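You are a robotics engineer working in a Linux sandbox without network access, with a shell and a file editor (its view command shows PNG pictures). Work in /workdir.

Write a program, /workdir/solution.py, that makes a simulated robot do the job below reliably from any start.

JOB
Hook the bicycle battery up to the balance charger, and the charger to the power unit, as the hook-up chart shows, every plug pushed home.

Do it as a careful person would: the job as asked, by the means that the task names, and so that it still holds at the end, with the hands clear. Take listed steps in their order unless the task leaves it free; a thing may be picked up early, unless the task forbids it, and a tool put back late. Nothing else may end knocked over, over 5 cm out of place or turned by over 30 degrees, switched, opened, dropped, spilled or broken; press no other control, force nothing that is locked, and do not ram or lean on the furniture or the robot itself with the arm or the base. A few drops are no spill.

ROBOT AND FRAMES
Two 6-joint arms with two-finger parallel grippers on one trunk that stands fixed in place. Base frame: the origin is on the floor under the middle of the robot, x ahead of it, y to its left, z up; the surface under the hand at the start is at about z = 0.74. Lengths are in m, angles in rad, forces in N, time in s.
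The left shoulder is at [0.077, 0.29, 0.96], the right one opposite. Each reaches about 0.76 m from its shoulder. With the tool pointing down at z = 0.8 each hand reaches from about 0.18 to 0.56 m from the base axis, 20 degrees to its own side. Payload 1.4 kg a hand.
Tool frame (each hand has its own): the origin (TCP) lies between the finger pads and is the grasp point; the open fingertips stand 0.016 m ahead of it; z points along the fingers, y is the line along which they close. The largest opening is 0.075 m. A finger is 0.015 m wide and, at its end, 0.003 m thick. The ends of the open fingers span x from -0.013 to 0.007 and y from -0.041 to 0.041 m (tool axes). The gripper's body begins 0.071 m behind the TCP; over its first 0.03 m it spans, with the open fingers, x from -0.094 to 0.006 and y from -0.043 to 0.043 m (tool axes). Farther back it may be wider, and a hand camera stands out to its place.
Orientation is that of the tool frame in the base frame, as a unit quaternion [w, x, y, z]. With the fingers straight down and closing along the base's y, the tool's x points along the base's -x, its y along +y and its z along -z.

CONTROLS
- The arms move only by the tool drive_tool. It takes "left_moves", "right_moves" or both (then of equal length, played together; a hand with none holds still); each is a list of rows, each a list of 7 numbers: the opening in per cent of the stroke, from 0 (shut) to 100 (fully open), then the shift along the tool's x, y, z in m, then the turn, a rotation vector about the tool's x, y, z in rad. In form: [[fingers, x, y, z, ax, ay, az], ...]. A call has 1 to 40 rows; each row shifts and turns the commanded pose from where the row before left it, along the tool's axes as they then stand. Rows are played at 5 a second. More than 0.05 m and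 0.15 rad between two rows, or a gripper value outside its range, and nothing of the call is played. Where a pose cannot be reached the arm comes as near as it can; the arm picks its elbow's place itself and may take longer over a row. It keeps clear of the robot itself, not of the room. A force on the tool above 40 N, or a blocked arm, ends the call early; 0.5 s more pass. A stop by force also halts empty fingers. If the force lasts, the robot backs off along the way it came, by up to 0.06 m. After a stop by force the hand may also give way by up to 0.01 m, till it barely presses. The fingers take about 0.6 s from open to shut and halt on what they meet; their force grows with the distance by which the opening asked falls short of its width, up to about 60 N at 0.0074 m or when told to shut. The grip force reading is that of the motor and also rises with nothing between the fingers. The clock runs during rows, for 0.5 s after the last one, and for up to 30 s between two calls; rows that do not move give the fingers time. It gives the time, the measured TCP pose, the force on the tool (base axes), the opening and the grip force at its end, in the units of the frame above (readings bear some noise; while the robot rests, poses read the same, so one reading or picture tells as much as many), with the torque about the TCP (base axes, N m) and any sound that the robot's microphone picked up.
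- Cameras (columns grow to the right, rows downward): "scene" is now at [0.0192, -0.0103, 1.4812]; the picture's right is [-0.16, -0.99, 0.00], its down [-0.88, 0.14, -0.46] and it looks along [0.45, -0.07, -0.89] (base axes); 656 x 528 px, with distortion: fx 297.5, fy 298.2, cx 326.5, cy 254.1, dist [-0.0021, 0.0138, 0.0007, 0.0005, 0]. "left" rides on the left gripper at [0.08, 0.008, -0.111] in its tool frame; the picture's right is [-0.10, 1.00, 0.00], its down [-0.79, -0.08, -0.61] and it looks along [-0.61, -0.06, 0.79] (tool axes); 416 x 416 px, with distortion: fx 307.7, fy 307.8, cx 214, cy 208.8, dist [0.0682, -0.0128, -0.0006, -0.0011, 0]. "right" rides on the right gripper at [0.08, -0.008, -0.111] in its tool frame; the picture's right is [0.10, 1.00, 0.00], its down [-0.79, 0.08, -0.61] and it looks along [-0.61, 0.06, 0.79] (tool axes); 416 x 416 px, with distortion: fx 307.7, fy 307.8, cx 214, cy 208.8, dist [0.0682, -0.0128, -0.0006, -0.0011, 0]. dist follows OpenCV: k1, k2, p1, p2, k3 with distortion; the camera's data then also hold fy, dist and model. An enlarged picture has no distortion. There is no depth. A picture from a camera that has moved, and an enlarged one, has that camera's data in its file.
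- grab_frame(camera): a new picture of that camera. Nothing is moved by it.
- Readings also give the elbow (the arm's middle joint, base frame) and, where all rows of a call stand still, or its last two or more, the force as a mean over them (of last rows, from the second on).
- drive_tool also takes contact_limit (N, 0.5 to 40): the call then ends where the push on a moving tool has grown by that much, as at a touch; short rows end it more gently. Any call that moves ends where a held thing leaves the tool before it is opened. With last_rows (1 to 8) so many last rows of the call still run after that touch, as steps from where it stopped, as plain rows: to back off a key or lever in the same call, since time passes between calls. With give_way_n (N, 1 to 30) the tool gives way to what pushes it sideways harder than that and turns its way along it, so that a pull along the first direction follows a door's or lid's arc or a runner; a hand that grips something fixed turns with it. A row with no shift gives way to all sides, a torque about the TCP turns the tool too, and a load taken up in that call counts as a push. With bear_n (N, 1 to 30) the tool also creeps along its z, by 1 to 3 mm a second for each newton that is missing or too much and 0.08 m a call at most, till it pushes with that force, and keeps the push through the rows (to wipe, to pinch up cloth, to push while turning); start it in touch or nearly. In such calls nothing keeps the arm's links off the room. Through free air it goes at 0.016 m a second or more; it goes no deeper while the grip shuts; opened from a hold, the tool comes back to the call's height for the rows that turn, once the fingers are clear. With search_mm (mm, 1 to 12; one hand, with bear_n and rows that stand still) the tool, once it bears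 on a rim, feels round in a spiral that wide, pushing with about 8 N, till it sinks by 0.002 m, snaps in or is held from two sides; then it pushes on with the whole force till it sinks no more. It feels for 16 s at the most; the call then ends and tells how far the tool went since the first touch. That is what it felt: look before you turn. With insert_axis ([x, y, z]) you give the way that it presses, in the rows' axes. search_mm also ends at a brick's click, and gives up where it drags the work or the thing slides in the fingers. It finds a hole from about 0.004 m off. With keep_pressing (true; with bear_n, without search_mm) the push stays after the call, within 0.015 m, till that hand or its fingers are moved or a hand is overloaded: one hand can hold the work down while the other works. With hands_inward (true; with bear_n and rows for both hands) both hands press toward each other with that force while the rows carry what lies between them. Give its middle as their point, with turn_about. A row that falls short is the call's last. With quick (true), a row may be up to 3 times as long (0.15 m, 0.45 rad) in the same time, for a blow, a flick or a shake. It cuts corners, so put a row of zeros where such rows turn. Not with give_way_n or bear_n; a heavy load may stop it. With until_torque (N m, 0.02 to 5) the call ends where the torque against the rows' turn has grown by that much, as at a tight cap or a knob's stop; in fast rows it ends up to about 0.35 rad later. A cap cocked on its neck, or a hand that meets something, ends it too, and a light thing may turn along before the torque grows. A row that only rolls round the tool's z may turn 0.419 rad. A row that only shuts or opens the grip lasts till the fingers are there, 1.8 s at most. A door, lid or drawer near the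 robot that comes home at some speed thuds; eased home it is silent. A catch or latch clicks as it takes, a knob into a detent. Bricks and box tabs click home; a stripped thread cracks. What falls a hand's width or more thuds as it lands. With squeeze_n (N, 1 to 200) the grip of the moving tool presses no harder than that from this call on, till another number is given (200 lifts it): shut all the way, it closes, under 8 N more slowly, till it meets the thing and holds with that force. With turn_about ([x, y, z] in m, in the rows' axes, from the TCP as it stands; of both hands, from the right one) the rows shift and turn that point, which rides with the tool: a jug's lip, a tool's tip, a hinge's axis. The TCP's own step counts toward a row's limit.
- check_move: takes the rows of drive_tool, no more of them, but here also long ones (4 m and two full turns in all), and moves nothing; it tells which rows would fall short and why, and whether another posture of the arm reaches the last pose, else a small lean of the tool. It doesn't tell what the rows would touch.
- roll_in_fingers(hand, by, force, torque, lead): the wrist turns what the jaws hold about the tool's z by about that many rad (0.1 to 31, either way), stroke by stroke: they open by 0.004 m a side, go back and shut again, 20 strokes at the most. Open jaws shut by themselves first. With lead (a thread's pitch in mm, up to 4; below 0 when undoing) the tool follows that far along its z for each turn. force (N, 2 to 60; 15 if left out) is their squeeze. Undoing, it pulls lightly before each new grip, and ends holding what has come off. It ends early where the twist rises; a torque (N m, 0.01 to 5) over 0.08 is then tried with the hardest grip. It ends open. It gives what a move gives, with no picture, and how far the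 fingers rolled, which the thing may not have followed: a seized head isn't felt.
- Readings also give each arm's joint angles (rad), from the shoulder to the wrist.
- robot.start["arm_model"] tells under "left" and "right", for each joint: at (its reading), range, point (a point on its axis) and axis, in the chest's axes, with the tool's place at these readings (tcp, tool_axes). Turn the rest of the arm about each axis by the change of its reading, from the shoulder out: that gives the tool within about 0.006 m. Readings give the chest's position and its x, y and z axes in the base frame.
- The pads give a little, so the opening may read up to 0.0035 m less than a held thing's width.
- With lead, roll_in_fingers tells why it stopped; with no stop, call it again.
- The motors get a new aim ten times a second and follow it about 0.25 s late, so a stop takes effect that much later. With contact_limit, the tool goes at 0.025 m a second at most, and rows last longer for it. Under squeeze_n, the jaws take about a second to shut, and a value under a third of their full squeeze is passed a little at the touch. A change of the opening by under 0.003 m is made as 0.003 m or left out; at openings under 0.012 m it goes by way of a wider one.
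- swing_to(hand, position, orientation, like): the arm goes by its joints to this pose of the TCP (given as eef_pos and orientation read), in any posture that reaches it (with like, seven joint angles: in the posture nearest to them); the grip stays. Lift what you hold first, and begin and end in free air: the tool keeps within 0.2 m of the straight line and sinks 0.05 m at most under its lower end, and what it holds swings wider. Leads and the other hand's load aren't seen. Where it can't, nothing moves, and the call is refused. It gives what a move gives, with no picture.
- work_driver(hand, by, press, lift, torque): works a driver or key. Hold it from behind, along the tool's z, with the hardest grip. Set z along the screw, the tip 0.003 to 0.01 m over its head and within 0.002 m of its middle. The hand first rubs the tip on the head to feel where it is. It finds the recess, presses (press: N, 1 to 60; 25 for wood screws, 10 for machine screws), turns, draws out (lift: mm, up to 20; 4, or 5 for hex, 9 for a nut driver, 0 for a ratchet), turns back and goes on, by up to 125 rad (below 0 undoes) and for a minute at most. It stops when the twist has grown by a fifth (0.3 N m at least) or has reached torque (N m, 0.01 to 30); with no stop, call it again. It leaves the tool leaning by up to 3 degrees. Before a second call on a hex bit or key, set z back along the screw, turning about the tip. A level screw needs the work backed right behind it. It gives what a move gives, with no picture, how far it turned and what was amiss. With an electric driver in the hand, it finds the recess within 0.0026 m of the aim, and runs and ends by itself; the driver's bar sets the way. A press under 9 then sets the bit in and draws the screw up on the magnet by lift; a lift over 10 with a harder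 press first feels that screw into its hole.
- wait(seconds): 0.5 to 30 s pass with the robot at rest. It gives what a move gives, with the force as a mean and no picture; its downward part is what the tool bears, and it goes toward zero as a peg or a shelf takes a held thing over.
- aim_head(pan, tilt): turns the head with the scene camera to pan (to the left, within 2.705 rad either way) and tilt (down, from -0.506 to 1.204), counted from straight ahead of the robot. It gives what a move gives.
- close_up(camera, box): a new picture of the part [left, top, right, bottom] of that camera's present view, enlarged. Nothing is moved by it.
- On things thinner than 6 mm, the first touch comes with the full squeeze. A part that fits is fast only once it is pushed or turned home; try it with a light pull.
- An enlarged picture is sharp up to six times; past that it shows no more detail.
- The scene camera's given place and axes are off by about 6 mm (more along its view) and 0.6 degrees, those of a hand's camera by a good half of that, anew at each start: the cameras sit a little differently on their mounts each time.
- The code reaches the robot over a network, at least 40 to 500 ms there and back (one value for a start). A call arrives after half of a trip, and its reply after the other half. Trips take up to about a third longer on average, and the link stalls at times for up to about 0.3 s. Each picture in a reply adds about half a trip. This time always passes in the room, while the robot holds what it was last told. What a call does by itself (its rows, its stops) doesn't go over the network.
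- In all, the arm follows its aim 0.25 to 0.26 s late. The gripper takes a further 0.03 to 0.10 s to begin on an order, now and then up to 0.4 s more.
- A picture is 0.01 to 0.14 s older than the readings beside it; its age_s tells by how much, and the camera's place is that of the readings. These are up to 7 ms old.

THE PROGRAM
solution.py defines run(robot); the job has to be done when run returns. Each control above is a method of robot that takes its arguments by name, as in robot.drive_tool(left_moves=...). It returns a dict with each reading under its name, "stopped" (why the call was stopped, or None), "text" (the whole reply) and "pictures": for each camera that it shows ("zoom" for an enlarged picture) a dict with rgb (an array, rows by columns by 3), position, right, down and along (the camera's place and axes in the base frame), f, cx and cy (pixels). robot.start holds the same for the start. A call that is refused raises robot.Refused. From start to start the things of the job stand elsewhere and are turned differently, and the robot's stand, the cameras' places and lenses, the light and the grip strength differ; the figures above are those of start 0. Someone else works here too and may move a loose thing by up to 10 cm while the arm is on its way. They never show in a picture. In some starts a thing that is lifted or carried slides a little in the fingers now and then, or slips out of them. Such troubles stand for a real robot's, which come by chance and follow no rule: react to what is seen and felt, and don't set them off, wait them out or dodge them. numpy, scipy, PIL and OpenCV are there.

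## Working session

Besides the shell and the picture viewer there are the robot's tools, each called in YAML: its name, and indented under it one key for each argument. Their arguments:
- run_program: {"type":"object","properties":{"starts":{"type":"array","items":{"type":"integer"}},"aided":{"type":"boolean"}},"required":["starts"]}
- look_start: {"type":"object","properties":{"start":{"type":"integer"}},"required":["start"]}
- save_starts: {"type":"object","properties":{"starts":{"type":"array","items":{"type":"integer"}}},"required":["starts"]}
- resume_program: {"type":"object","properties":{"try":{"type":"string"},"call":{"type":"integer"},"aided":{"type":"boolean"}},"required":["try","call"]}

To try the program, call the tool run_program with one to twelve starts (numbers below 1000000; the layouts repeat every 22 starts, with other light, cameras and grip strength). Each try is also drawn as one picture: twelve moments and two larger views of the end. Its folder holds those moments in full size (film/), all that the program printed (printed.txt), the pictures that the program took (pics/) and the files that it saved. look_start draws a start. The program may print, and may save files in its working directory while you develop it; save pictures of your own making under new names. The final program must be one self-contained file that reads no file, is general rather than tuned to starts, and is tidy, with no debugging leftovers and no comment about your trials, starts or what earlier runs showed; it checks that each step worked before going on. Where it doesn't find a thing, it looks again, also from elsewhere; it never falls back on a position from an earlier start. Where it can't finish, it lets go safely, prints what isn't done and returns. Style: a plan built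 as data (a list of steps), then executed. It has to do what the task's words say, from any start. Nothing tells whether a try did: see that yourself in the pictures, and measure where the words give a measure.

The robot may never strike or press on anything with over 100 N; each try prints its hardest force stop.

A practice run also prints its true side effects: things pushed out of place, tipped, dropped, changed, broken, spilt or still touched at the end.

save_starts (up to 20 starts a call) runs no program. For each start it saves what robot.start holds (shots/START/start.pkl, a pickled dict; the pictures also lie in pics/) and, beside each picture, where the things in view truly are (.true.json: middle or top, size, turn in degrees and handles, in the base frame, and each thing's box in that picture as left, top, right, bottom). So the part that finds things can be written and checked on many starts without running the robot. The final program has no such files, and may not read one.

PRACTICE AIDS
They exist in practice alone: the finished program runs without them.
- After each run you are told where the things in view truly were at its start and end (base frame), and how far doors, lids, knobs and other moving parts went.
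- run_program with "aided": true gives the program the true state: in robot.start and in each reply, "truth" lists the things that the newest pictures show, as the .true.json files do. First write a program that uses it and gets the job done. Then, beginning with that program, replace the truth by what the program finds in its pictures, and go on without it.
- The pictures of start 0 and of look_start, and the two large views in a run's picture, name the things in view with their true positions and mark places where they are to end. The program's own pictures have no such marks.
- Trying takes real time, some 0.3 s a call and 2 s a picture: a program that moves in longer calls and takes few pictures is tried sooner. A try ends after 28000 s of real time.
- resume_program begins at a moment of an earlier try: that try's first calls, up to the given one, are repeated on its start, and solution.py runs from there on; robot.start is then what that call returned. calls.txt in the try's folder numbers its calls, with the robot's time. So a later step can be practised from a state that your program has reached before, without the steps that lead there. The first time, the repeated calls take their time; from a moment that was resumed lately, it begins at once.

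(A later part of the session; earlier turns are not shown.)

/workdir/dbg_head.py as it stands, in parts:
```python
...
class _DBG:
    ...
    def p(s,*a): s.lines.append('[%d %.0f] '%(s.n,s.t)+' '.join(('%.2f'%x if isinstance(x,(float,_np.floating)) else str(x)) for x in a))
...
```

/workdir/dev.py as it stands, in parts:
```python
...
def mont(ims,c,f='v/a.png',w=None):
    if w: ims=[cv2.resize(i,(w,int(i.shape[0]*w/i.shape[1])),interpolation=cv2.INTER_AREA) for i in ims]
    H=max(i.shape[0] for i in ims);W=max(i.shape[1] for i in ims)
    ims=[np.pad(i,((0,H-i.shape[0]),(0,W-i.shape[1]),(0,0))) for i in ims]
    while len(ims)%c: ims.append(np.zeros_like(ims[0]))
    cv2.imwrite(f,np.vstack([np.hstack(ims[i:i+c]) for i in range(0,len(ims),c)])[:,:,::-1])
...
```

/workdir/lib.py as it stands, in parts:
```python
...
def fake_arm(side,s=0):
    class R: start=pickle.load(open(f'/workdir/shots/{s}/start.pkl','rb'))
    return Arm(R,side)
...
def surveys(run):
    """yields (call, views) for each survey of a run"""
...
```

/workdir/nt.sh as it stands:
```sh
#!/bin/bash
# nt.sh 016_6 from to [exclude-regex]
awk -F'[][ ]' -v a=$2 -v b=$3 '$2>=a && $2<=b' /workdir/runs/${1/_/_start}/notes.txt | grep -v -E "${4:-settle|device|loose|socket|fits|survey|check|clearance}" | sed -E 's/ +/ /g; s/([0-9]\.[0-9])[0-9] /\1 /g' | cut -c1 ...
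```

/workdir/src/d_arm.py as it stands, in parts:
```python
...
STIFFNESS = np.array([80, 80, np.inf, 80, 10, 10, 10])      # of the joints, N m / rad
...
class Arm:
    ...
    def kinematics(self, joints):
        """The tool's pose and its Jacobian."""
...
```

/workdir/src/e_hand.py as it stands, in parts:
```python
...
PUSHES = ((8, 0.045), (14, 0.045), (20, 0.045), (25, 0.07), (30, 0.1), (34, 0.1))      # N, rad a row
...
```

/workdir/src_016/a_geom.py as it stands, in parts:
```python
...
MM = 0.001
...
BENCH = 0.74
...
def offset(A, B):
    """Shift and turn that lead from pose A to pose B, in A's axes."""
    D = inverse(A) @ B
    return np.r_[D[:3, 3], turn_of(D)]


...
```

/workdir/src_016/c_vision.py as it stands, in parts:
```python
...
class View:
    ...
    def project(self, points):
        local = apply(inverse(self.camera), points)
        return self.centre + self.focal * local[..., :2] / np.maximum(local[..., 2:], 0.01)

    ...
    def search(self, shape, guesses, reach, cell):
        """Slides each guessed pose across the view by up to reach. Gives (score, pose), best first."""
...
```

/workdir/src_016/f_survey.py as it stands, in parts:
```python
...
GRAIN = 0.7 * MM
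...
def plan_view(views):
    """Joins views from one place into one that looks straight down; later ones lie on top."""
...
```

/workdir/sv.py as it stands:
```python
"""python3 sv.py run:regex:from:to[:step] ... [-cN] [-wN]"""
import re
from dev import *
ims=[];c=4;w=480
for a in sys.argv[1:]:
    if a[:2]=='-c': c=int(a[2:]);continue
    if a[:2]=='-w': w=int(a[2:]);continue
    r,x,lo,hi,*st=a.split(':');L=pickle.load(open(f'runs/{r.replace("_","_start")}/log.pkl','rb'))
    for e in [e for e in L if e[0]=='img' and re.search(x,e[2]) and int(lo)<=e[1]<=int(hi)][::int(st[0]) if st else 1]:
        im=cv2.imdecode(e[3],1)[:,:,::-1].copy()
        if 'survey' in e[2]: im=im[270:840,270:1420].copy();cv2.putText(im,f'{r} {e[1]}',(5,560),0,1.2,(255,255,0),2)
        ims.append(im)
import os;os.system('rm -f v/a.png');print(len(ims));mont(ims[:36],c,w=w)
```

View /workdir/v/a.png

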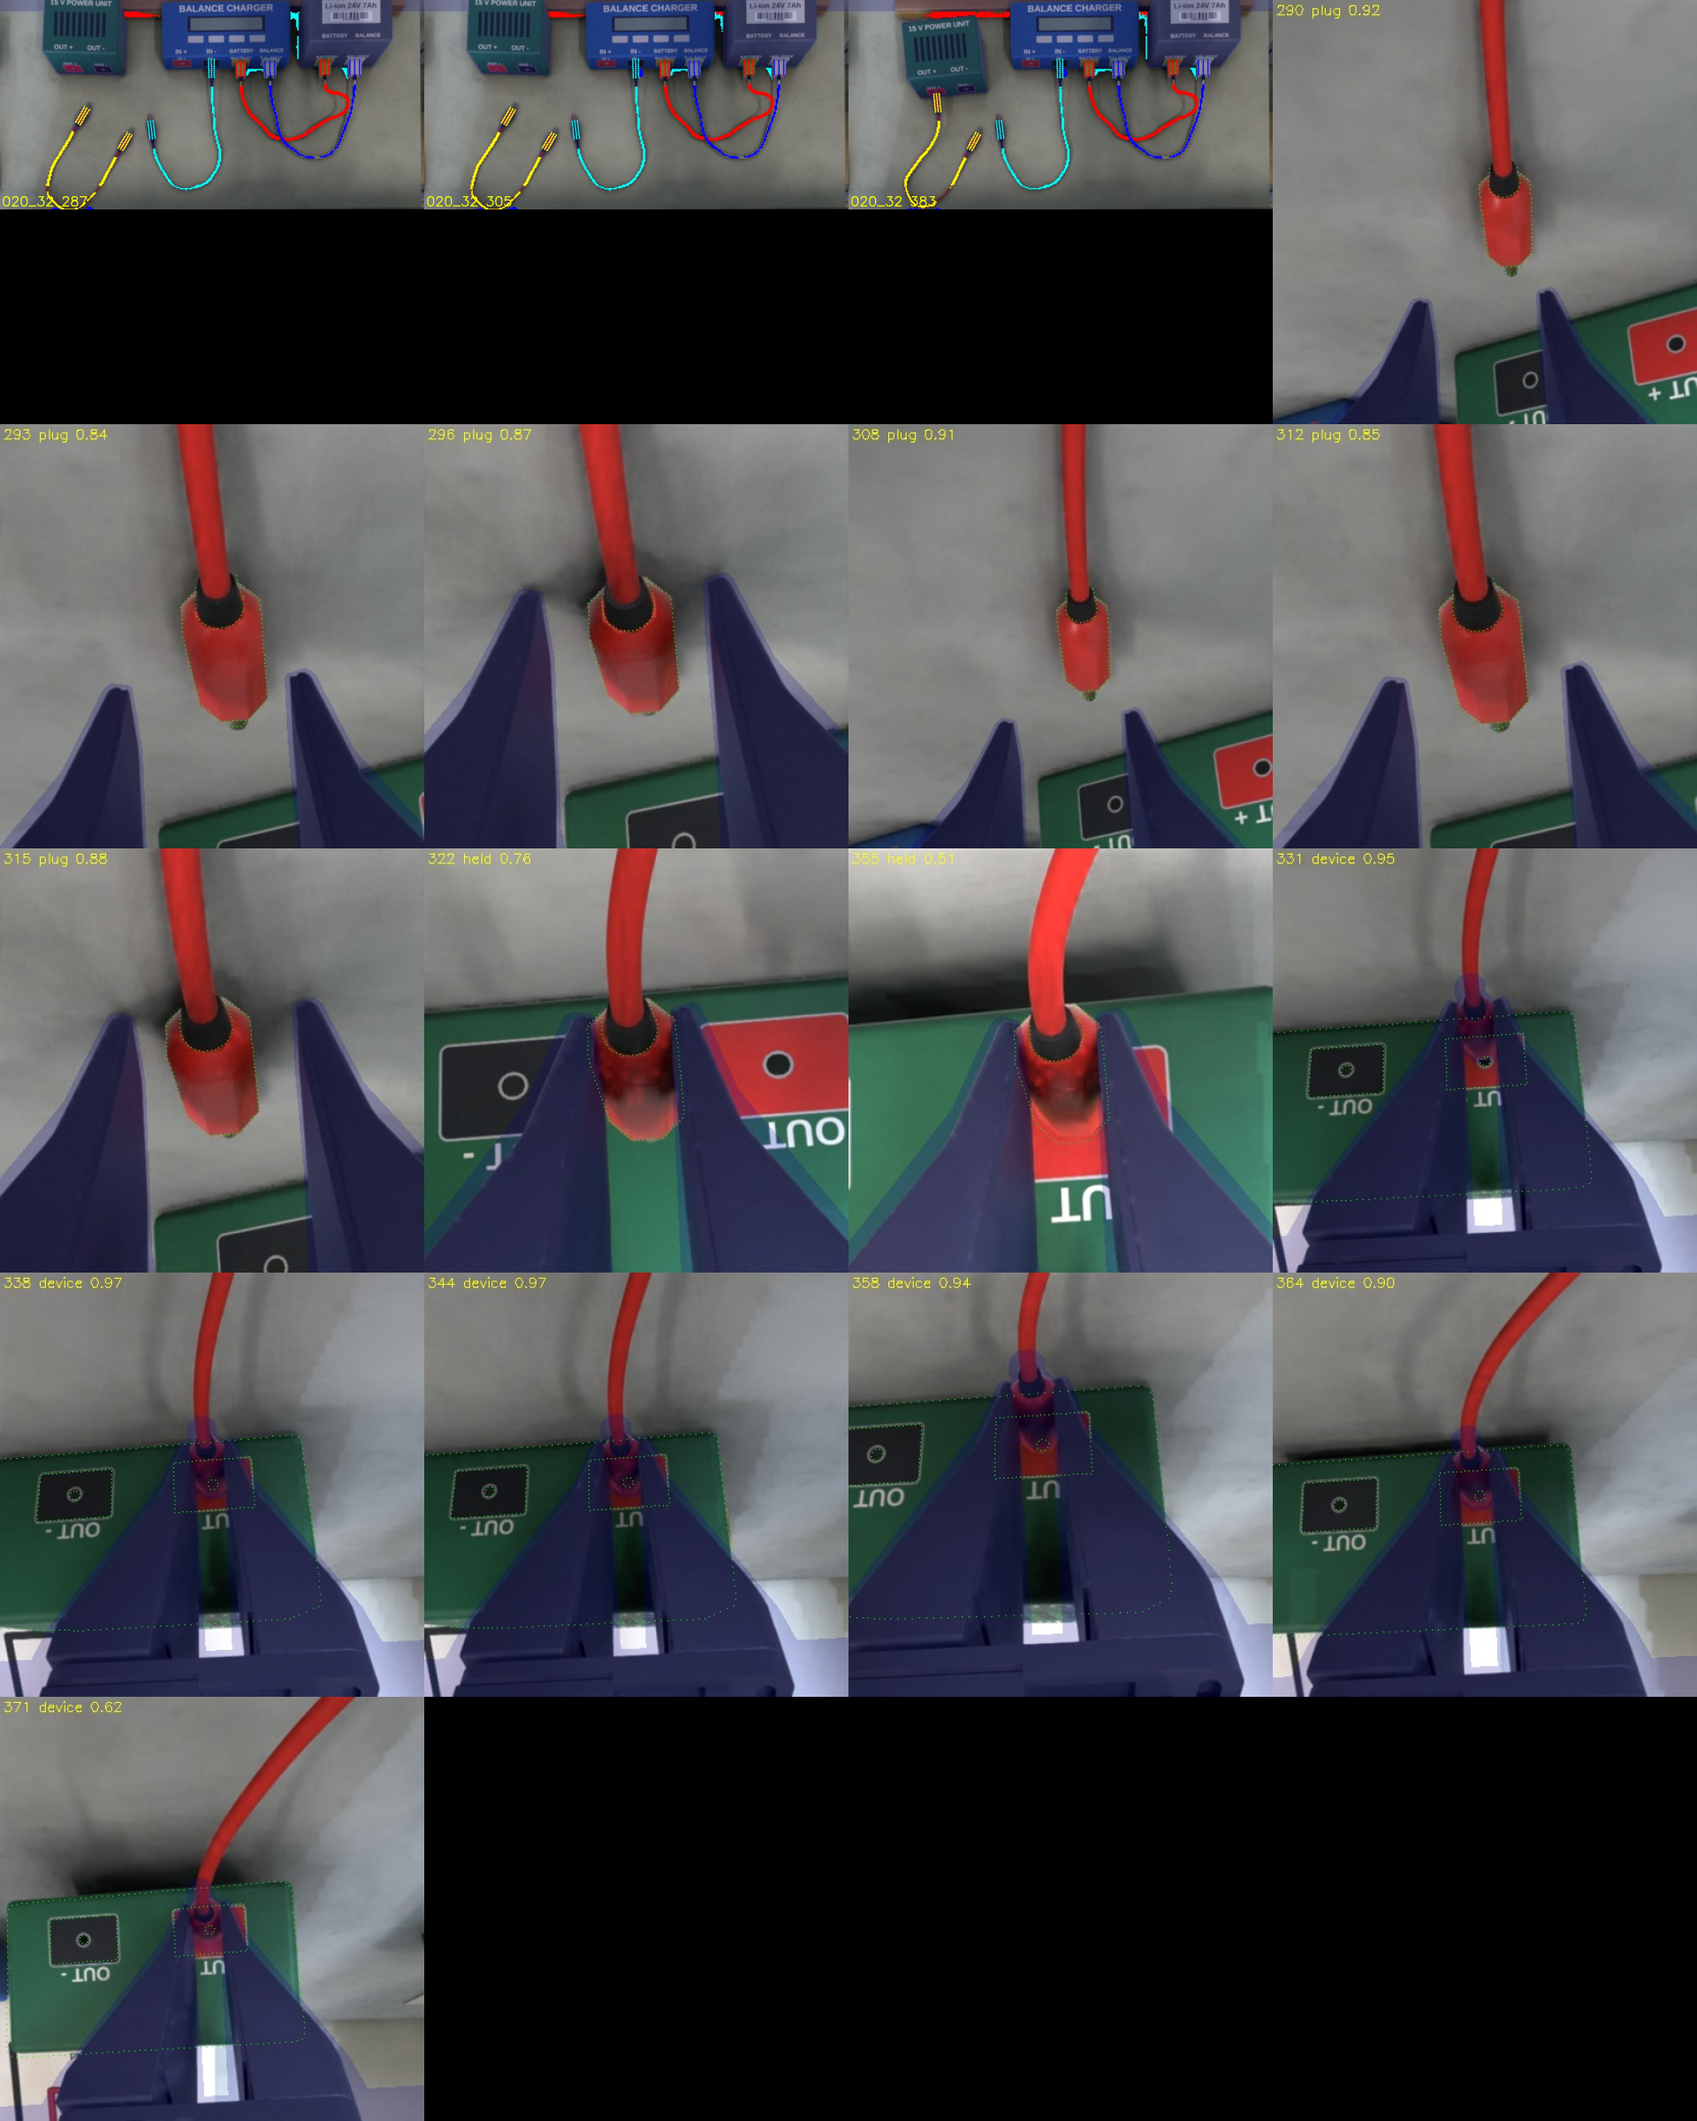

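View /workdir/runs/020_start32/film.png

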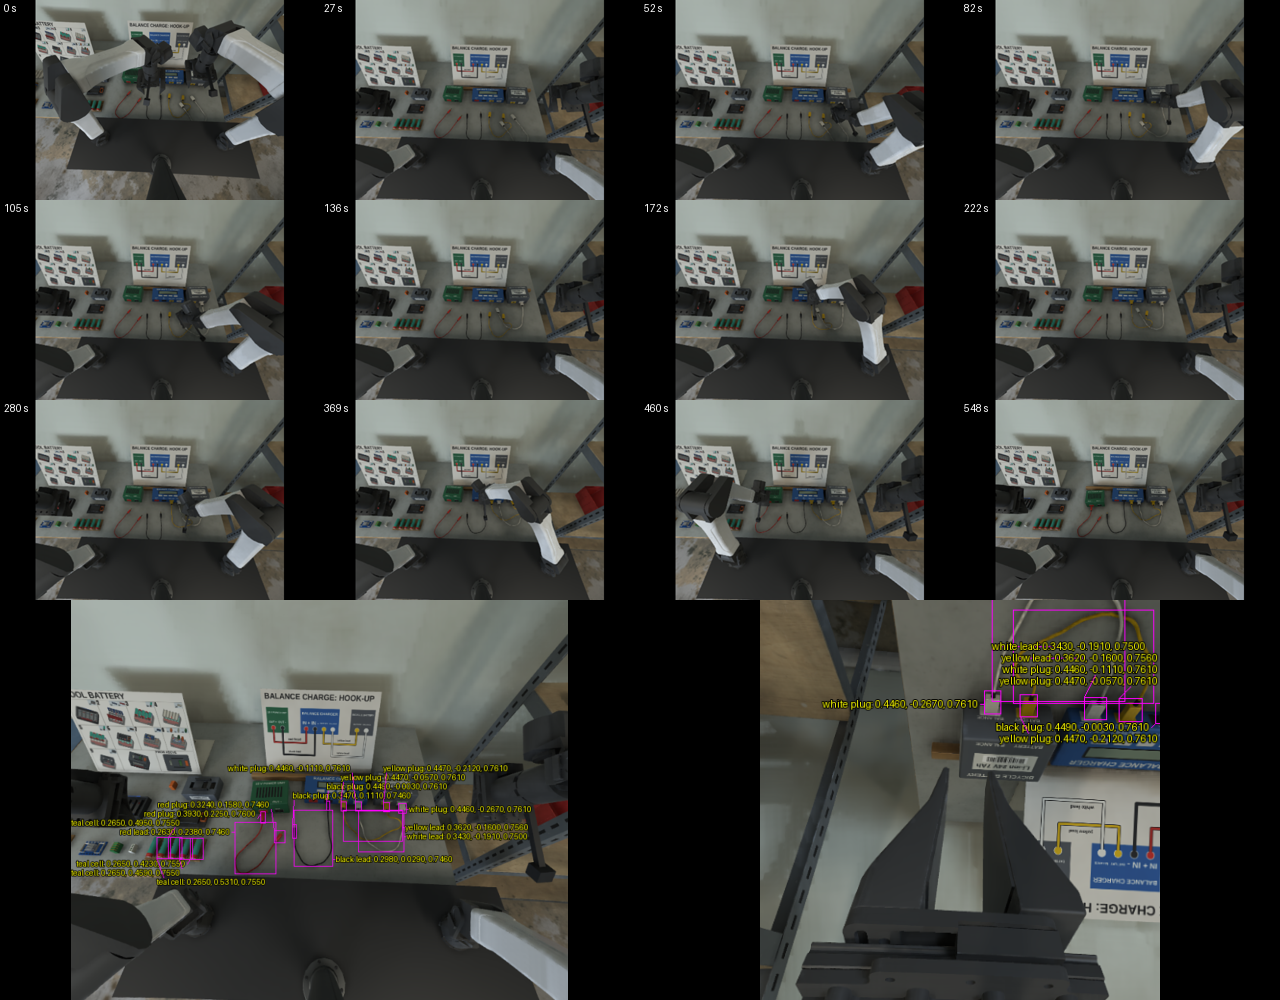

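```bash
cd /workdir && ./nt.sh 020_43 113 240 ; python3 sv.py 020_43:survey:0:445 -c3 -w640; sed -n 343,344p runs/020_start32/calls.txt | cut -c1-600
```

```text
[113 156] CHOICE (('battery', 'yellow'), 'right', 0, True) tilt 38.0 cost 0.5 space 33.0 [468.4 -45.06] 24.5 -> [ 521.3 -168.76]
[115 167] plug 0.9 [-1.0 1.0 -3.5 0.2 1.2 0.87]
[119 172] plug 0.9 [-0.5 0.7 1.1 0.2 0.1 0.14]
[122 176] plug 0.9 [-0.1 -0.6 -0.1 0.0 -0.2 0.06]
[122 176] grasp miss [ 0.8 -0.0 -0.1 -0.0 0.2 -0.1 ]
[123 177] gap 16.80
[126 183] tip [-26.2 -29.2 25.3 0.0 -1.5 0.3 ]
[128 184] held 0.7 [ 0.5 -0.0 0.0 0.0 -0.9 0.05] slid 0.9 [-0.8 -0.1 0.6 0.1 -0.4 0.12] 16.80
[131 188] tip [-25.4 -11.8 0.9 -1.3 0.9 -0.9 ]
[133 190] tip [-23.1 -11.2 -0.3 -1.8 2.5 -0.69]
[135 192] tip [-20.3 -10.5 -0.5 -1.8 2.0 -0.28]
[136 193] TEXT stopped in row 2 (right hand): the force on the tool passed its limit at 44 N (the readings are from after the stop); the commanded pos
[136 193] TROUBLE shift_plug stopped in row 2 (right hand): the force on the tool passed its limit at 44 N (the readings are from after the stop); the
[146 206] efforts [('by', 3.32), ('cw', 2.15)]
[147 206] CHOICE (('charger', 'white'), 'right', 0.0, False) tilt 38.0 cost 1.2 space 0.0 [ 507.9 -153.94] -2.1 -> [ 478.2 -103.94]
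[149 217] plug 0.7 [-1.0 3.5 -2.3 -0.0 0.2 -0.15]
[153 221] plug 0.6 [ 1.6 -2.5 0.8 -0.0 0.2 -2.44]
[156 225] plug 0.7 [ 1.9 -1.4 -1.0 0.3 -0.0 0.16]
[156 225] grasp miss [-3.1 6.5 9.5 -0.0 0.0 0.3 ]
[160 229] plug 0.9 [ 1.6 1.5 0.7 -0.1 -0.1 1.85]
[163 233] plug 0.8 [-1.4 -0.4 -0.0 0.0 -2.8 -0.06]
[163 233] grasp miss [ 1.9 0.4 -0.9 0.0 2.7 0.12]
[164 235] gap 19.80
[189 250] efforts [('cw', 1.11)]
[190 250] CHOICE (('charger', 'white'), 'right', 0, True) tilt 30.0 cost 0.8 space 2.1 [ 499.6 -111.32] 1.5 -> [534.9 -8.09]
[192 277] plug 0.5 [-11.2 3.6 11.6 -0.3 -0.0 1.12]
[196 281] plug 0.4 [-1.8 0.4 0.4 0.0 -0.0 3.39]
[199 285] plug 0.4 [ 0.3 0.6 -1.5 -0.0 0.0 2.16]
[199 285] grasp miss [-6.8 -2.4 -5.9 -0.3 1.2 -2.1 ]
[203 289] plug 0.4 [-1.3 -1.8 2.3 0.1 -0.0 -1.25]
[206 293] plug 0.3 [ 4.3 -0.4 -2.7 -0.0 -0.1 0.93]
[206 293] grasp miss [-12.8 -1.7 -6.5 -0.4 1.8 -0.6 ]
[210 297] plug 0.4 [-3.3 -1.0 2.7 0.6 -0.1 -4.48]
[213 302] plug 0.3 [-4.0 1.2 -0.2 -0.0 -0.1 3.74]
[213 302] grasp miss [-3.5 -3.8 -9.4 -0.2 1.7 -3.79]
[213 302] TROUBLE shift_plug the fingers do not get round the white plug
[236 308] efforts [('cw', 1.41)]
[237 308] CHOICE (('charger', 'white'), 'right', 0.012, False) tilt 30.0 cost 0.8 space 10.9 [ 496.9 -113.57] 1.7 -> [480.8 -83.57]
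[239 336] plug 0.4 [-9.1 4.3 12. -0.3 -0.0 1.33]
19
343 454.6 s drive_tool
344 454.7 s close_up
```

View /workdir/v/a.png

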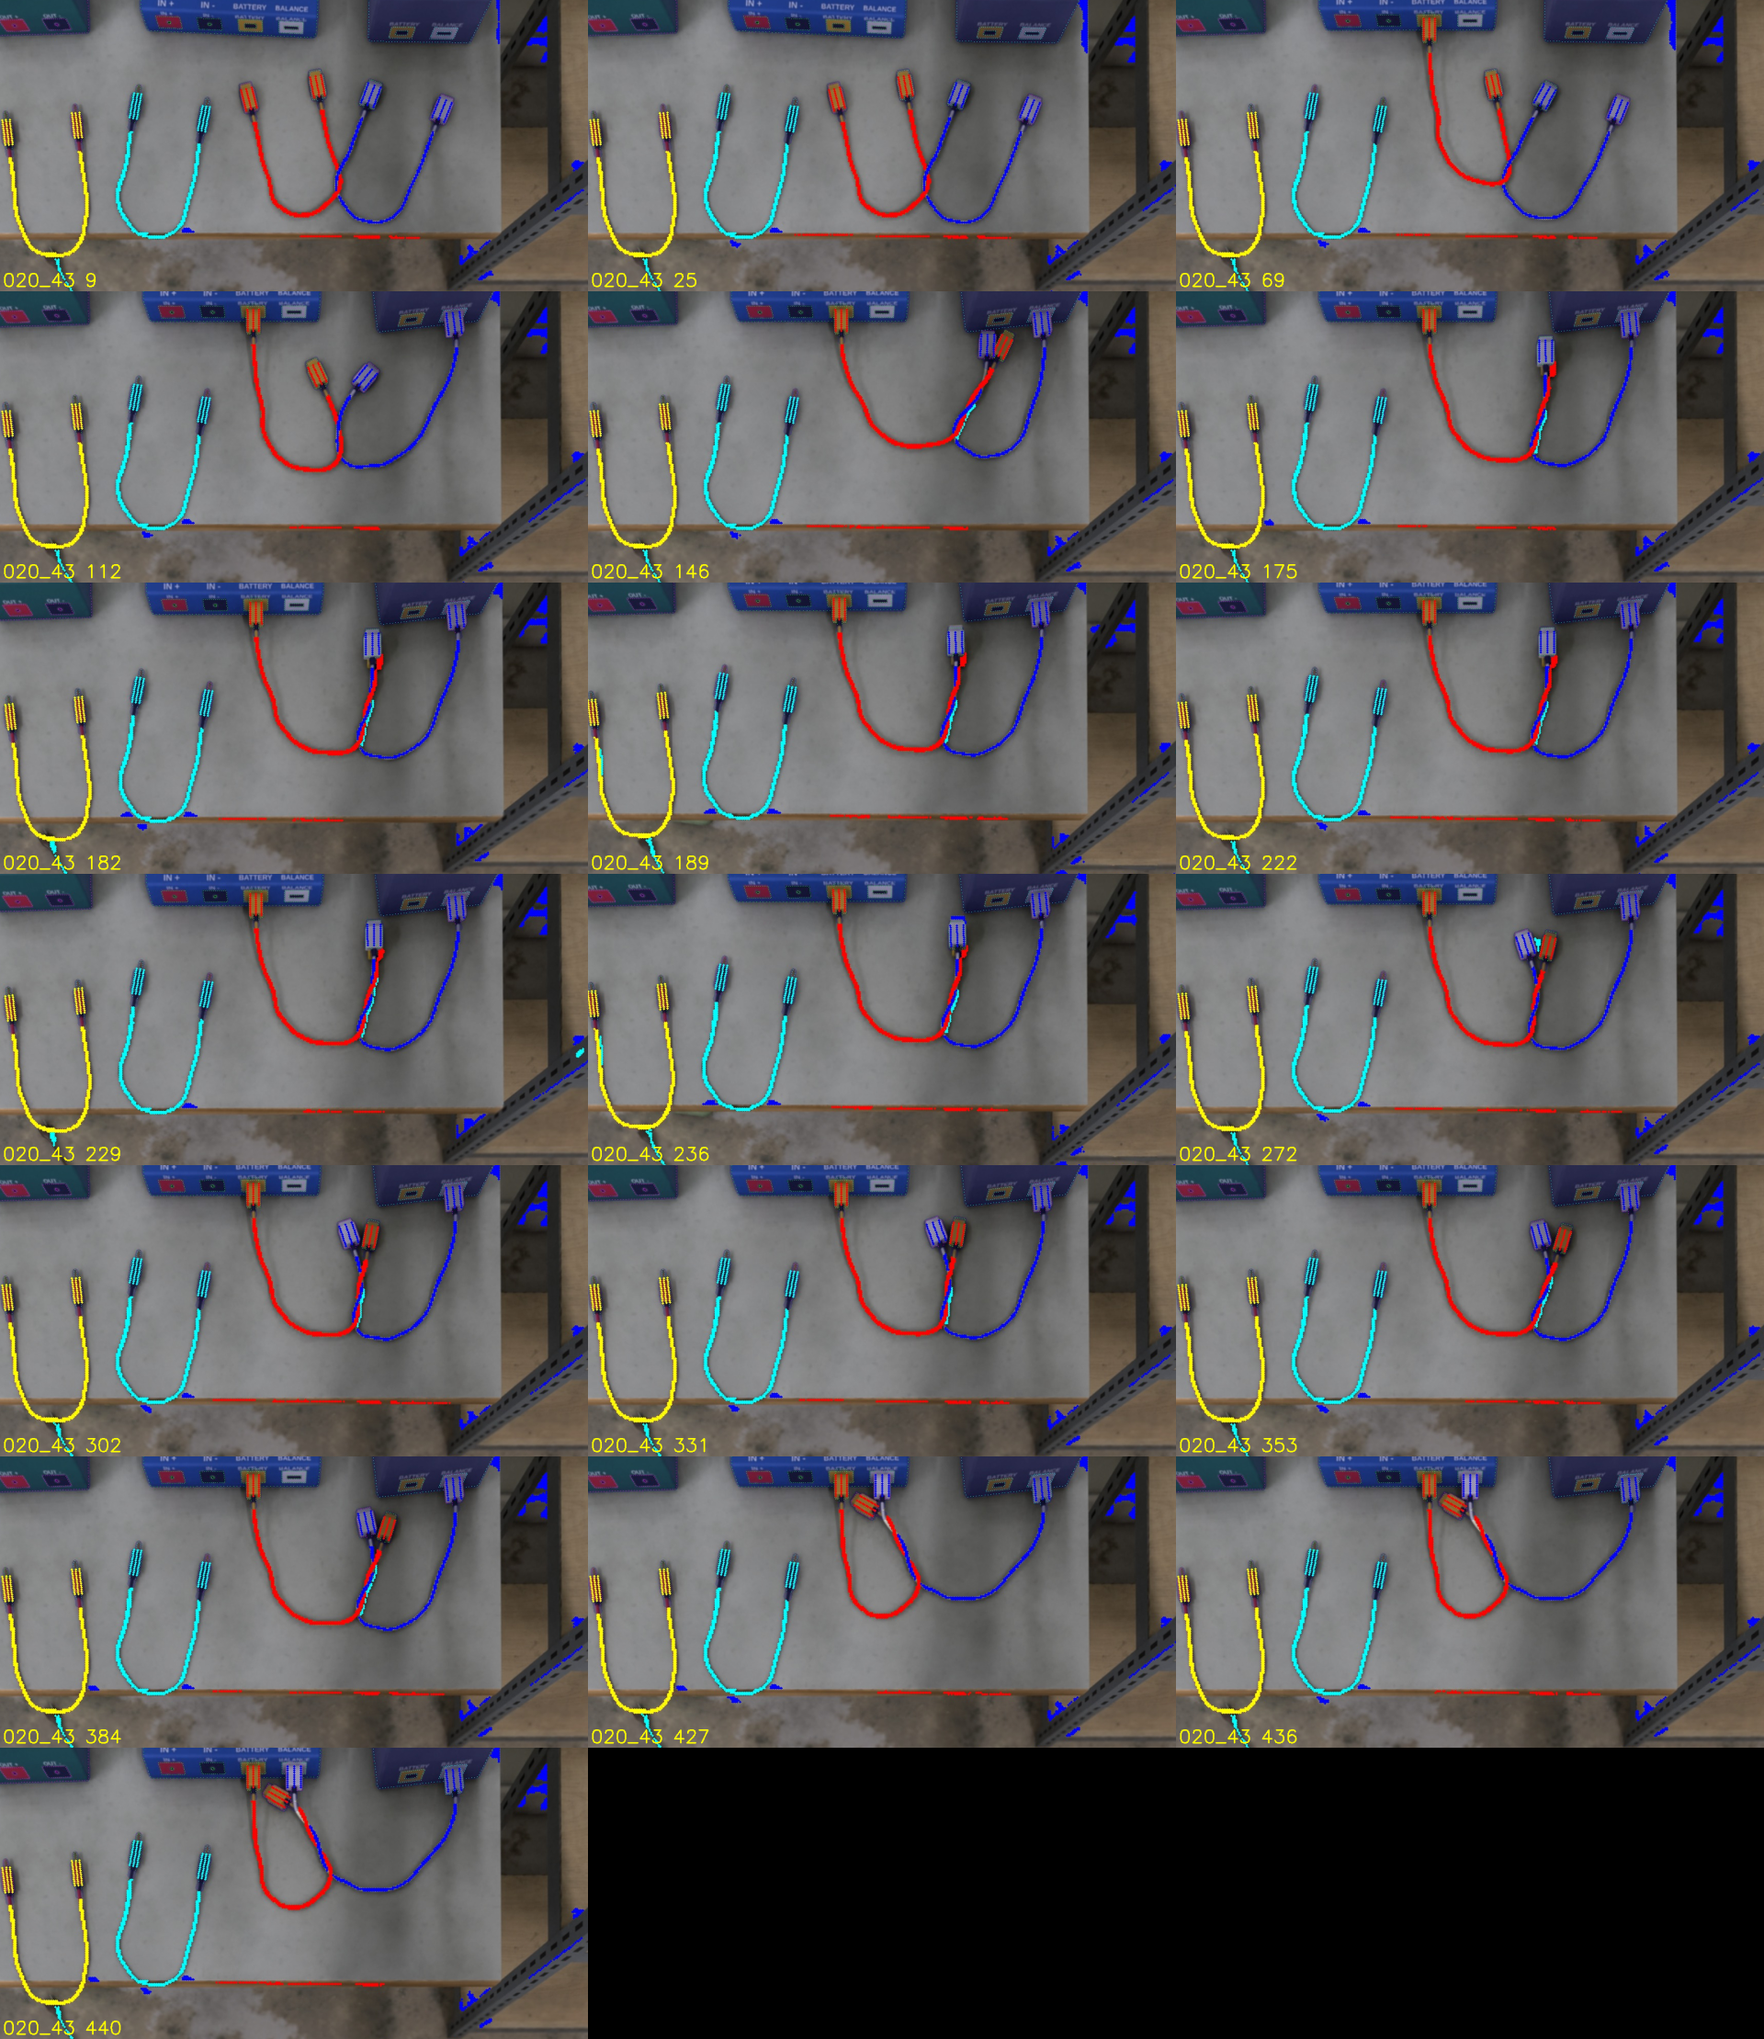

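```bash
cd /workdir && cat > zs.py <<'E'
"""zoom in surveys: python3 zs.py run:call:x:y:r ... (mm)"""
from lib import *
ims=[];c=4;w=480
for a in sys.argv[1:]:
    if a[:2]=='-c': c=int(a[2:]);continue
    if a[:2]=='-w': w=int(a[2:]);continue
    r,n,x,y,rad=a.split(':')
    for k,V in surveys(r.replace('_','_start')):
        if k>=int(n): break
    pv=plan_view(V);u,v=pv.project((float(x)*MM,float(y)*MM,BENCH)).astype(int);R=int(float(rad)*MM/GRAIN)
    im=cv2.resize(np.clip(pv.rgb[v-R:v+R,u-R:u+R]*1.25,0,255).astype(np.uint8),(w,w),interpolation=cv2.INTER_CUBIC)
    cv2.putText(im,f'{r} {k}',(3,16),0,.55,(0,255,0),1);ims.append(im)
mont(ims,c)
E
python3 zs.py 020_43:9:390:-80:90 020_43:69:400:-80:90 020_43:112:400:-80:90 020_43:146:440:-130:90 020_43:175:430:-100:90 020_43:272:430:-100:90 020_43:384:430:-100:90 020_43:427:450:-40:90
```

```text
(no output)
```

View /workdir/v/a.png

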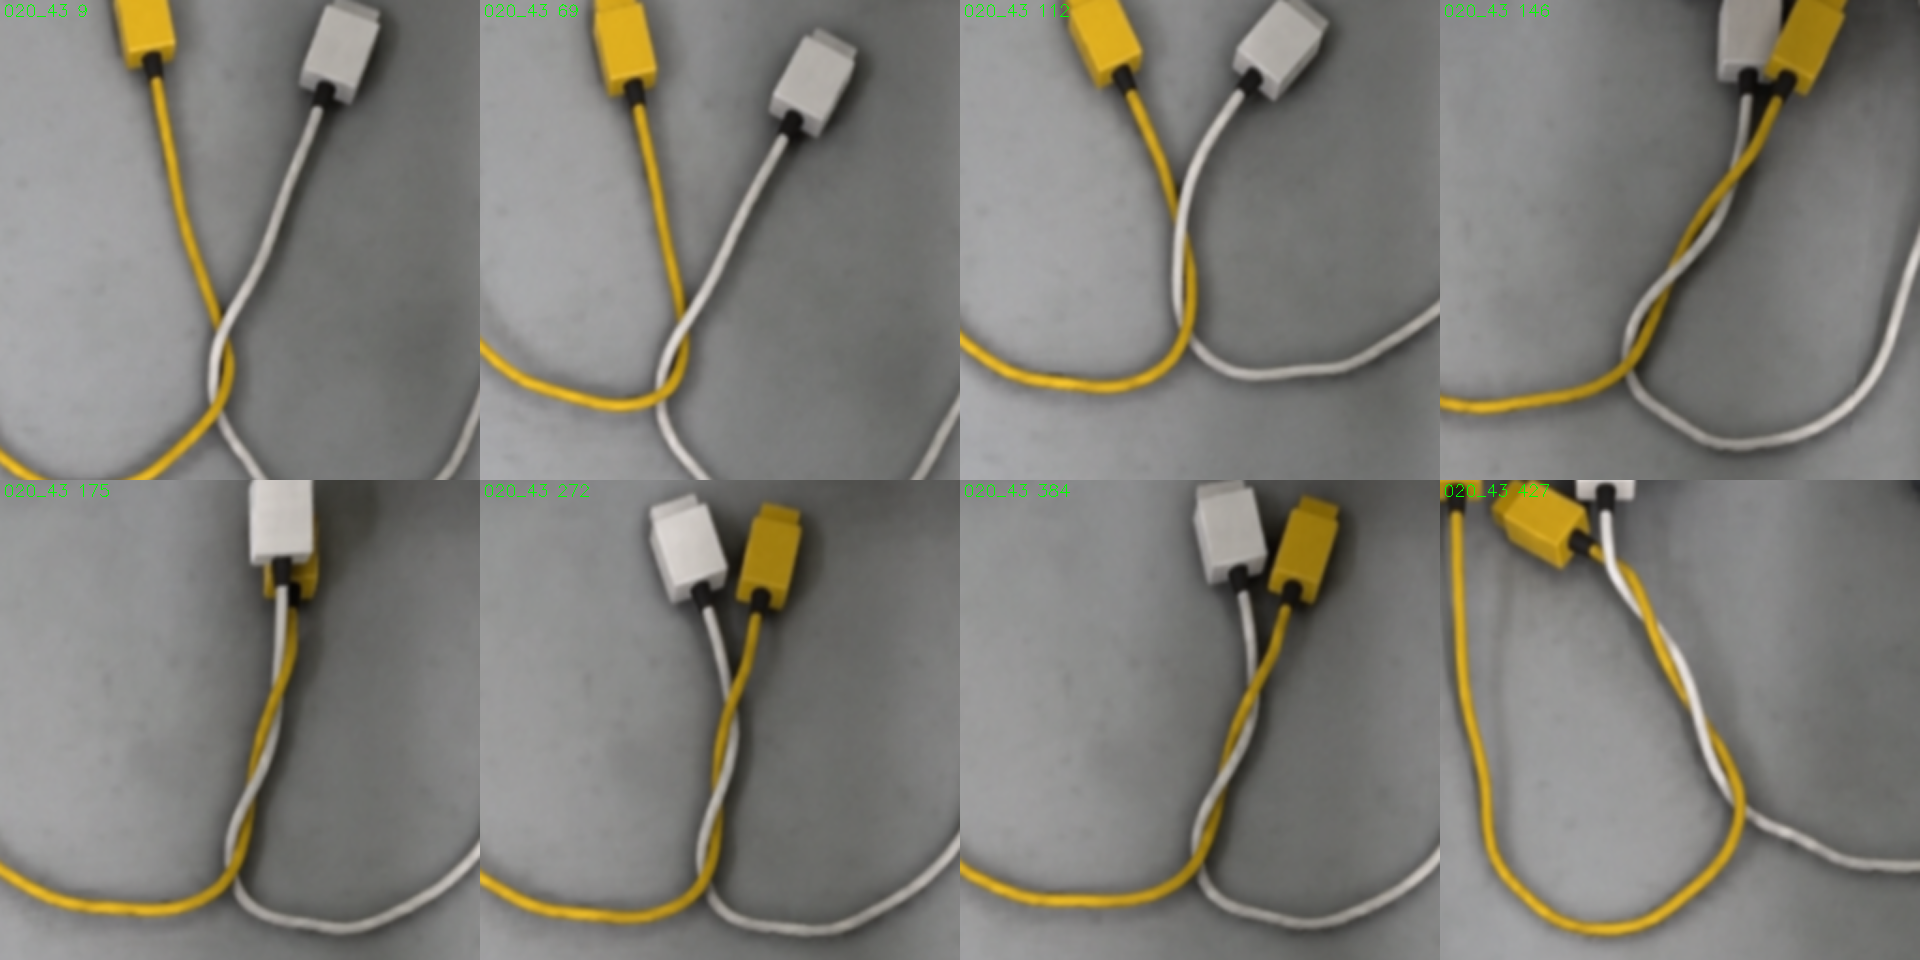

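```bash
cd /workdir && cat > bl.py <<'E'
from lib import *
import re
A={s:fake_arm(s) for s in('left','right')}
pace=dict(PUSHES);out=[]
for d in sorted(glob.glob('runs/020*')+glob.glob('runs/019*')):
    L=[e for e in pickle.load(open(d+'/log.pkl','rb')) if e[0]=='drive']
    calls=[int(l.split()[0]) for l in open(d+'/calls.txt') if 'drive_tool' in l];D=dict(zip(calls,range(len(L))))
    for l in open(d+'/notes.txt'):
        if 'PUSH' not in l: continue
        n=int(l[1:].split()[0]);F=int(l.split()[-1]);e,p=L[D[n]],L[D[n]-1];a=A[e[1]]
        if F<20: continue
        T,J=a.kinematics(p[4]);give=J.T@np.r_[1,0,0,np.cross((0.03,0,-.01),(1,0,0))]/STIFFNESS
        start=p[4] if p[6]['stopped'] else p[2];peak=(p[4]+3*give if p[6]['stopped'] else p[2])+(F-3)*give
        k=int(abs(peak-start).max()/pace[F])+1
        o=offset(T,a.kinematics(peak)[0]);m=re.search(r'row (\d+)',e[6]['stopped'] or '')
        out.append((np.linalg.norm(o[:3]),'%s %d F%d rows %d/%d pos %.0f ang %.2f dq %s t %.1f %s %s q %s'%(d[-2:],n,F,k,e[5],np.linalg.norm(o[:3])*1e3,np.linalg.norm(o[3:]),(peak-p[4])[[1,3,4,5]],e[6]['time_s']-p[6]['time_s'],'BLOCK '+m[1] if m else '','snap'*('snap' in e[6]['text']),p[4][[1,3,4]])))
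for _,s in sorted(out)[-48:]: print(s)
print(A['left'].model['range'])
E
python3 bl.py
```

```text
38 64 F20 rows 9/19 pos 182 ang 0.62 dq [-0.02 -0.11 -0.48  0.01] t 4.9  snap q [ 0.53  2.17 -0.14]
38 294 F20 rows 9/19 pos 182 ang 0.61 dq [-0.04 -0.11 -0.46 -0.01] t 4.9  snap q [ 0.5   2.18 -0.12]
30 64 F20 rows 9/19 pos 183 ang 0.62 dq [-0.03 -0.12 -0.48 -0.02] t 4.5  snap q [ 0.67  1.89 -0.01]
38 357 F20 rows 9/19 pos 183 ang 0.62 dq [-0.04 -0.11 -0.47  0.06] t 5.0   q [ 0.52  2.14 -0.06]
31 390 F20 rows 9/19 pos 184 ang 0.64 dq [-0.02 -0.11 -0.51 -0.01] t 4.5   q [ 0.5   2.16 -0.09]
37 375 F20 rows 9/19 pos 184 ang 0.63 dq [-0.03 -0.11 -0.49  0.05] t 5.1  snap q [ 0.56  2.06 -0.02]
34 490 F20 rows 10/19 pos 185 ang 0.64 dq [-0.03 -0.1  -0.51 -0.01] t 4.7   q [0.67 1.85 0.08]
39 339 F20 rows 9/19 pos 185 ang 0.63 dq [-0.03 -0.11 -0.49  0.01] t 4.6  snap q [0.68 1.85 0.05]
32 341 F20 rows 9/19 pos 186 ang 0.63 dq [-0.04 -0.12 -0.47  0.03] t 4.7   q [ 0.43  2.31 -0.16]
36 415 F20 rows 9/19 pos 190 ang 0.63 dq [-0.04 -0.12 -0.47  0.01] t 4.8   q [0.65 1.91 0.03]
36 106 F25 rows 7/15 pos 196 ang 0.72 dq [-0.04 -0.07 -0.54  0.22] t 4.0  snap q [1.01 1.18 0.55]
37 110 F25 rows 7/15 pos 204 ang 0.73 dq [-0.04 -0.1  -0.54  0.21] t 4.3   q [0.77 1.63 0.34]
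35 247 F25 rows 7/15 pos 207 ang 0.75 dq [-0.03 -0.1  -0.57  0.21] t 3.8   q [0.97 1.22 0.56]
37 332 F25 rows 7/15 pos 210 ang 0.74 dq [-0.04 -0.12 -0.54  0.18] t 4.3  snap q [0.71 1.76 0.19]
33 241 F25 rows 7/15 pos 213 ang 0.76 dq [-0.04 -0.11 -0.58  0.2 ] t 3.9   q [0.71 1.72 0.31]
30 220 F25 rows 8/17 pos 213 ang 0.76 dq [-0.04 -0.1  -0.6   0.16] t 2.6 BLOCK 10  q [0.86 1.48 0.36]
31 194 F25 rows 7/15 pos 215 ang 0.76 dq [-0.04 -0.12 -0.57  0.16] t 3.7  snap q [0.62 1.96 0.03]
30 432 F25 rows 8/17 pos 216 ang 0.76 dq [-0.03 -0.12 -0.59  0.1 ] t 4.1  snap q [0.75 1.73 0.13]
41 401 F25 rows 8/17 pos 219 ang 0.74 dq [-0.05 -0.13 -0.56 -0.04] t 5.1   q [ 0.64  1.96 -0.09]
41 306 F25 rows 8/17 pos 219 ang 0.76 dq [-0.03 -0.13 -0.58 -0.1 ] t 5.5   q [0.68 1.85 0.05]
30 342 F25 rows 8/17 pos 220 ang 0.75 dq [-0.04 -0.13 -0.58  0.05] t 4.1  snap q [0.69 1.84 0.04]
42 388 F25 rows 8/17 pos 221 ang 0.76 dq [-0.04 -0.12 -0.59  0.1 ] t 4.5  snap q [0.8  1.65 0.14]
41 259 F25 rows 8/17 pos 222 ang 0.78 dq [-0.04 -0.12 -0.6   0.13] t 3.8 BLOCK 10 snap q [0.79 1.6  0.29]
33 290 F25 rows 8/17 pos 223 ang 0.76 dq [-0.05 -0.13 -0.58 -0.06] t 4.2  snap q [ 0.53  2.13 -0.08]
35 296 F25 rows 8/17 pos 224 ang 0.76 dq [-0.05 -0.13 -0.58  0.01] t 4.3  snap q [ 0.65  1.92 -0.02]
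31 304 F25 rows 8/17 pos 225 ang 0.77 dq [-0.04 -0.14 -0.58  0.05] t 4.1  snap q [ 0.51  2.15 -0.1 ]
37 64 F25 rows 8/17 pos 225 ang 0.76 dq [-0.04 -0.14 -0.58  0.05] t 4.8  snap q [ 0.53  2.14 -0.13]
35 65 F25 rows 8/17 pos 227 ang 0.76 dq [-0.05 -0.14 -0.57  0.04] t 4.2  snap q [ 0.64  1.95 -0.05]
36 347 F25 rows 8/17 pos 228 ang 0.78 dq [-0.04 -0.14 -0.6  -0.07] t 2.9 BLOCK 10  q [0.67 1.86 0.06]
38 359 F25 rows 8/17 pos 229 ang 0.78 dq [-0.05 -0.14 -0.59  0.07] t 4.6  snap q [ 0.52  2.13 -0.06]
31 392 F25 rows 8/17 pos 229 ang 0.80 dq [-0.04 -0.13 -0.63 -0.01] t 2.6 BLOCK 10  q [ 0.5   2.16 -0.09]
34 492 F25 rows 8/17 pos 230 ang 0.80 dq [-0.04 -0.13 -0.63 -0.02] t 2.9 BLOCK 10 snap q [0.67 1.86 0.08]
32 343 F25 rows 8/17 pos 233 ang 0.79 dq [-0.05 -0.15 -0.6   0.05] t 2.8 BLOCK 10  q [ 0.43  2.3  -0.15]
36 417 F25 rows 8/17 pos 236 ang 0.79 dq [-0.05 -0.14 -0.6   0.01] t 3.0 BLOCK 10  q [0.65 1.9  0.04]
37 112 F30 rows 6/13 pos 244 ang 0.88 dq [-0.05 -0.12 -0.64  0.24] t 2.9 BLOCK 8 snap q [0.77 1.63 0.34]
35 249 F30 rows 6/13 pos 248 ang 0.89 dq [-0.04 -0.12 -0.67  0.25] t 2.3 BLOCK 8  q [0.97 1.22 0.55]
33 243 F30 rows 6/13 pos 254 ang 0.91 dq [-0.05 -0.13 -0.68  0.24] t 2.2 BLOCK 8  q [0.71 1.72 0.31]
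41 403 F30 rows 7/15 pos 264 ang 0.89 dq [-0.06 -0.16 -0.66 -0.06] t 3.7 BLOCK 9 snap q [ 0.64  1.96 -0.1 ]
41 308 F30 rows 7/15 pos 264 ang 0.92 dq [-0.04 -0.16 -0.7  -0.12] t 3.4 BLOCK 8  q [0.68 1.84 0.06]
36 349 F30 rows 8/16 pos 275 ang 0.94 dq [-0.07 -0.15 -0.71 -0.07] t 2.6 BLOCK 9 snap q [0.67 1.85 0.08]
32 345 F30 rows 8/16 pos 276 ang 0.95 dq [-0.07 -0.16 -0.71  0.07] t 2.5 BLOCK 9  q [ 0.43  2.3  -0.13]
31 394 F30 rows 8/16 pos 277 ang 0.95 dq [-0.07 -0.16 -0.71 -0.01] t 2.3 BLOCK 9 snap q [ 0.5   2.16 -0.07]
36 421 F30 rows 8/16 pos 277 ang 0.95 dq [-0.07 -0.15 -0.72 -0.01] t 2.9 BLOCK 9 snap q [0.64 1.9  0.09]
36 419 F30 rows 8/16 pos 277 ang 0.94 dq [-0.07 -0.15 -0.71 -0.  ] t 2.6 BLOCK 9  q [0.65 1.89 0.05]
35 251 F34 rows 8/16 pos 279 ang 0.99 dq [-0.07 -0.12 -0.73  0.28] t 2.5 BLOCK 9 snap q [0.97 1.21 0.58]
33 245 F34 rows 8/16 pos 285 ang 1.02 dq [-0.07 -0.15 -0.74  0.27] t 2.5 BLOCK 9 snap q [0.71 1.72 0.32]
41 310 F34 rows 8/18 pos 300 ang 1.04 dq [-0.08 -0.16 -0.78 -0.13] t 3.9 BLOCK 9 snap q [0.67 1.84 0.1 ]
32 347 F34 rows 9/18 pos 311 ang 1.08 dq [-0.08 -0.18 -0.81  0.09] t 2.4 BLOCK 9  q [ 0.41  2.3  -0.09]
[[-2.58  3.02]
 [-1.54  2.06]
 [ 0.    0.  ]
 [ 0.03  3.05]
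 [-1.54  1.54]
 [ 0.03  3.11]
 [-2.06  2.06]]
```

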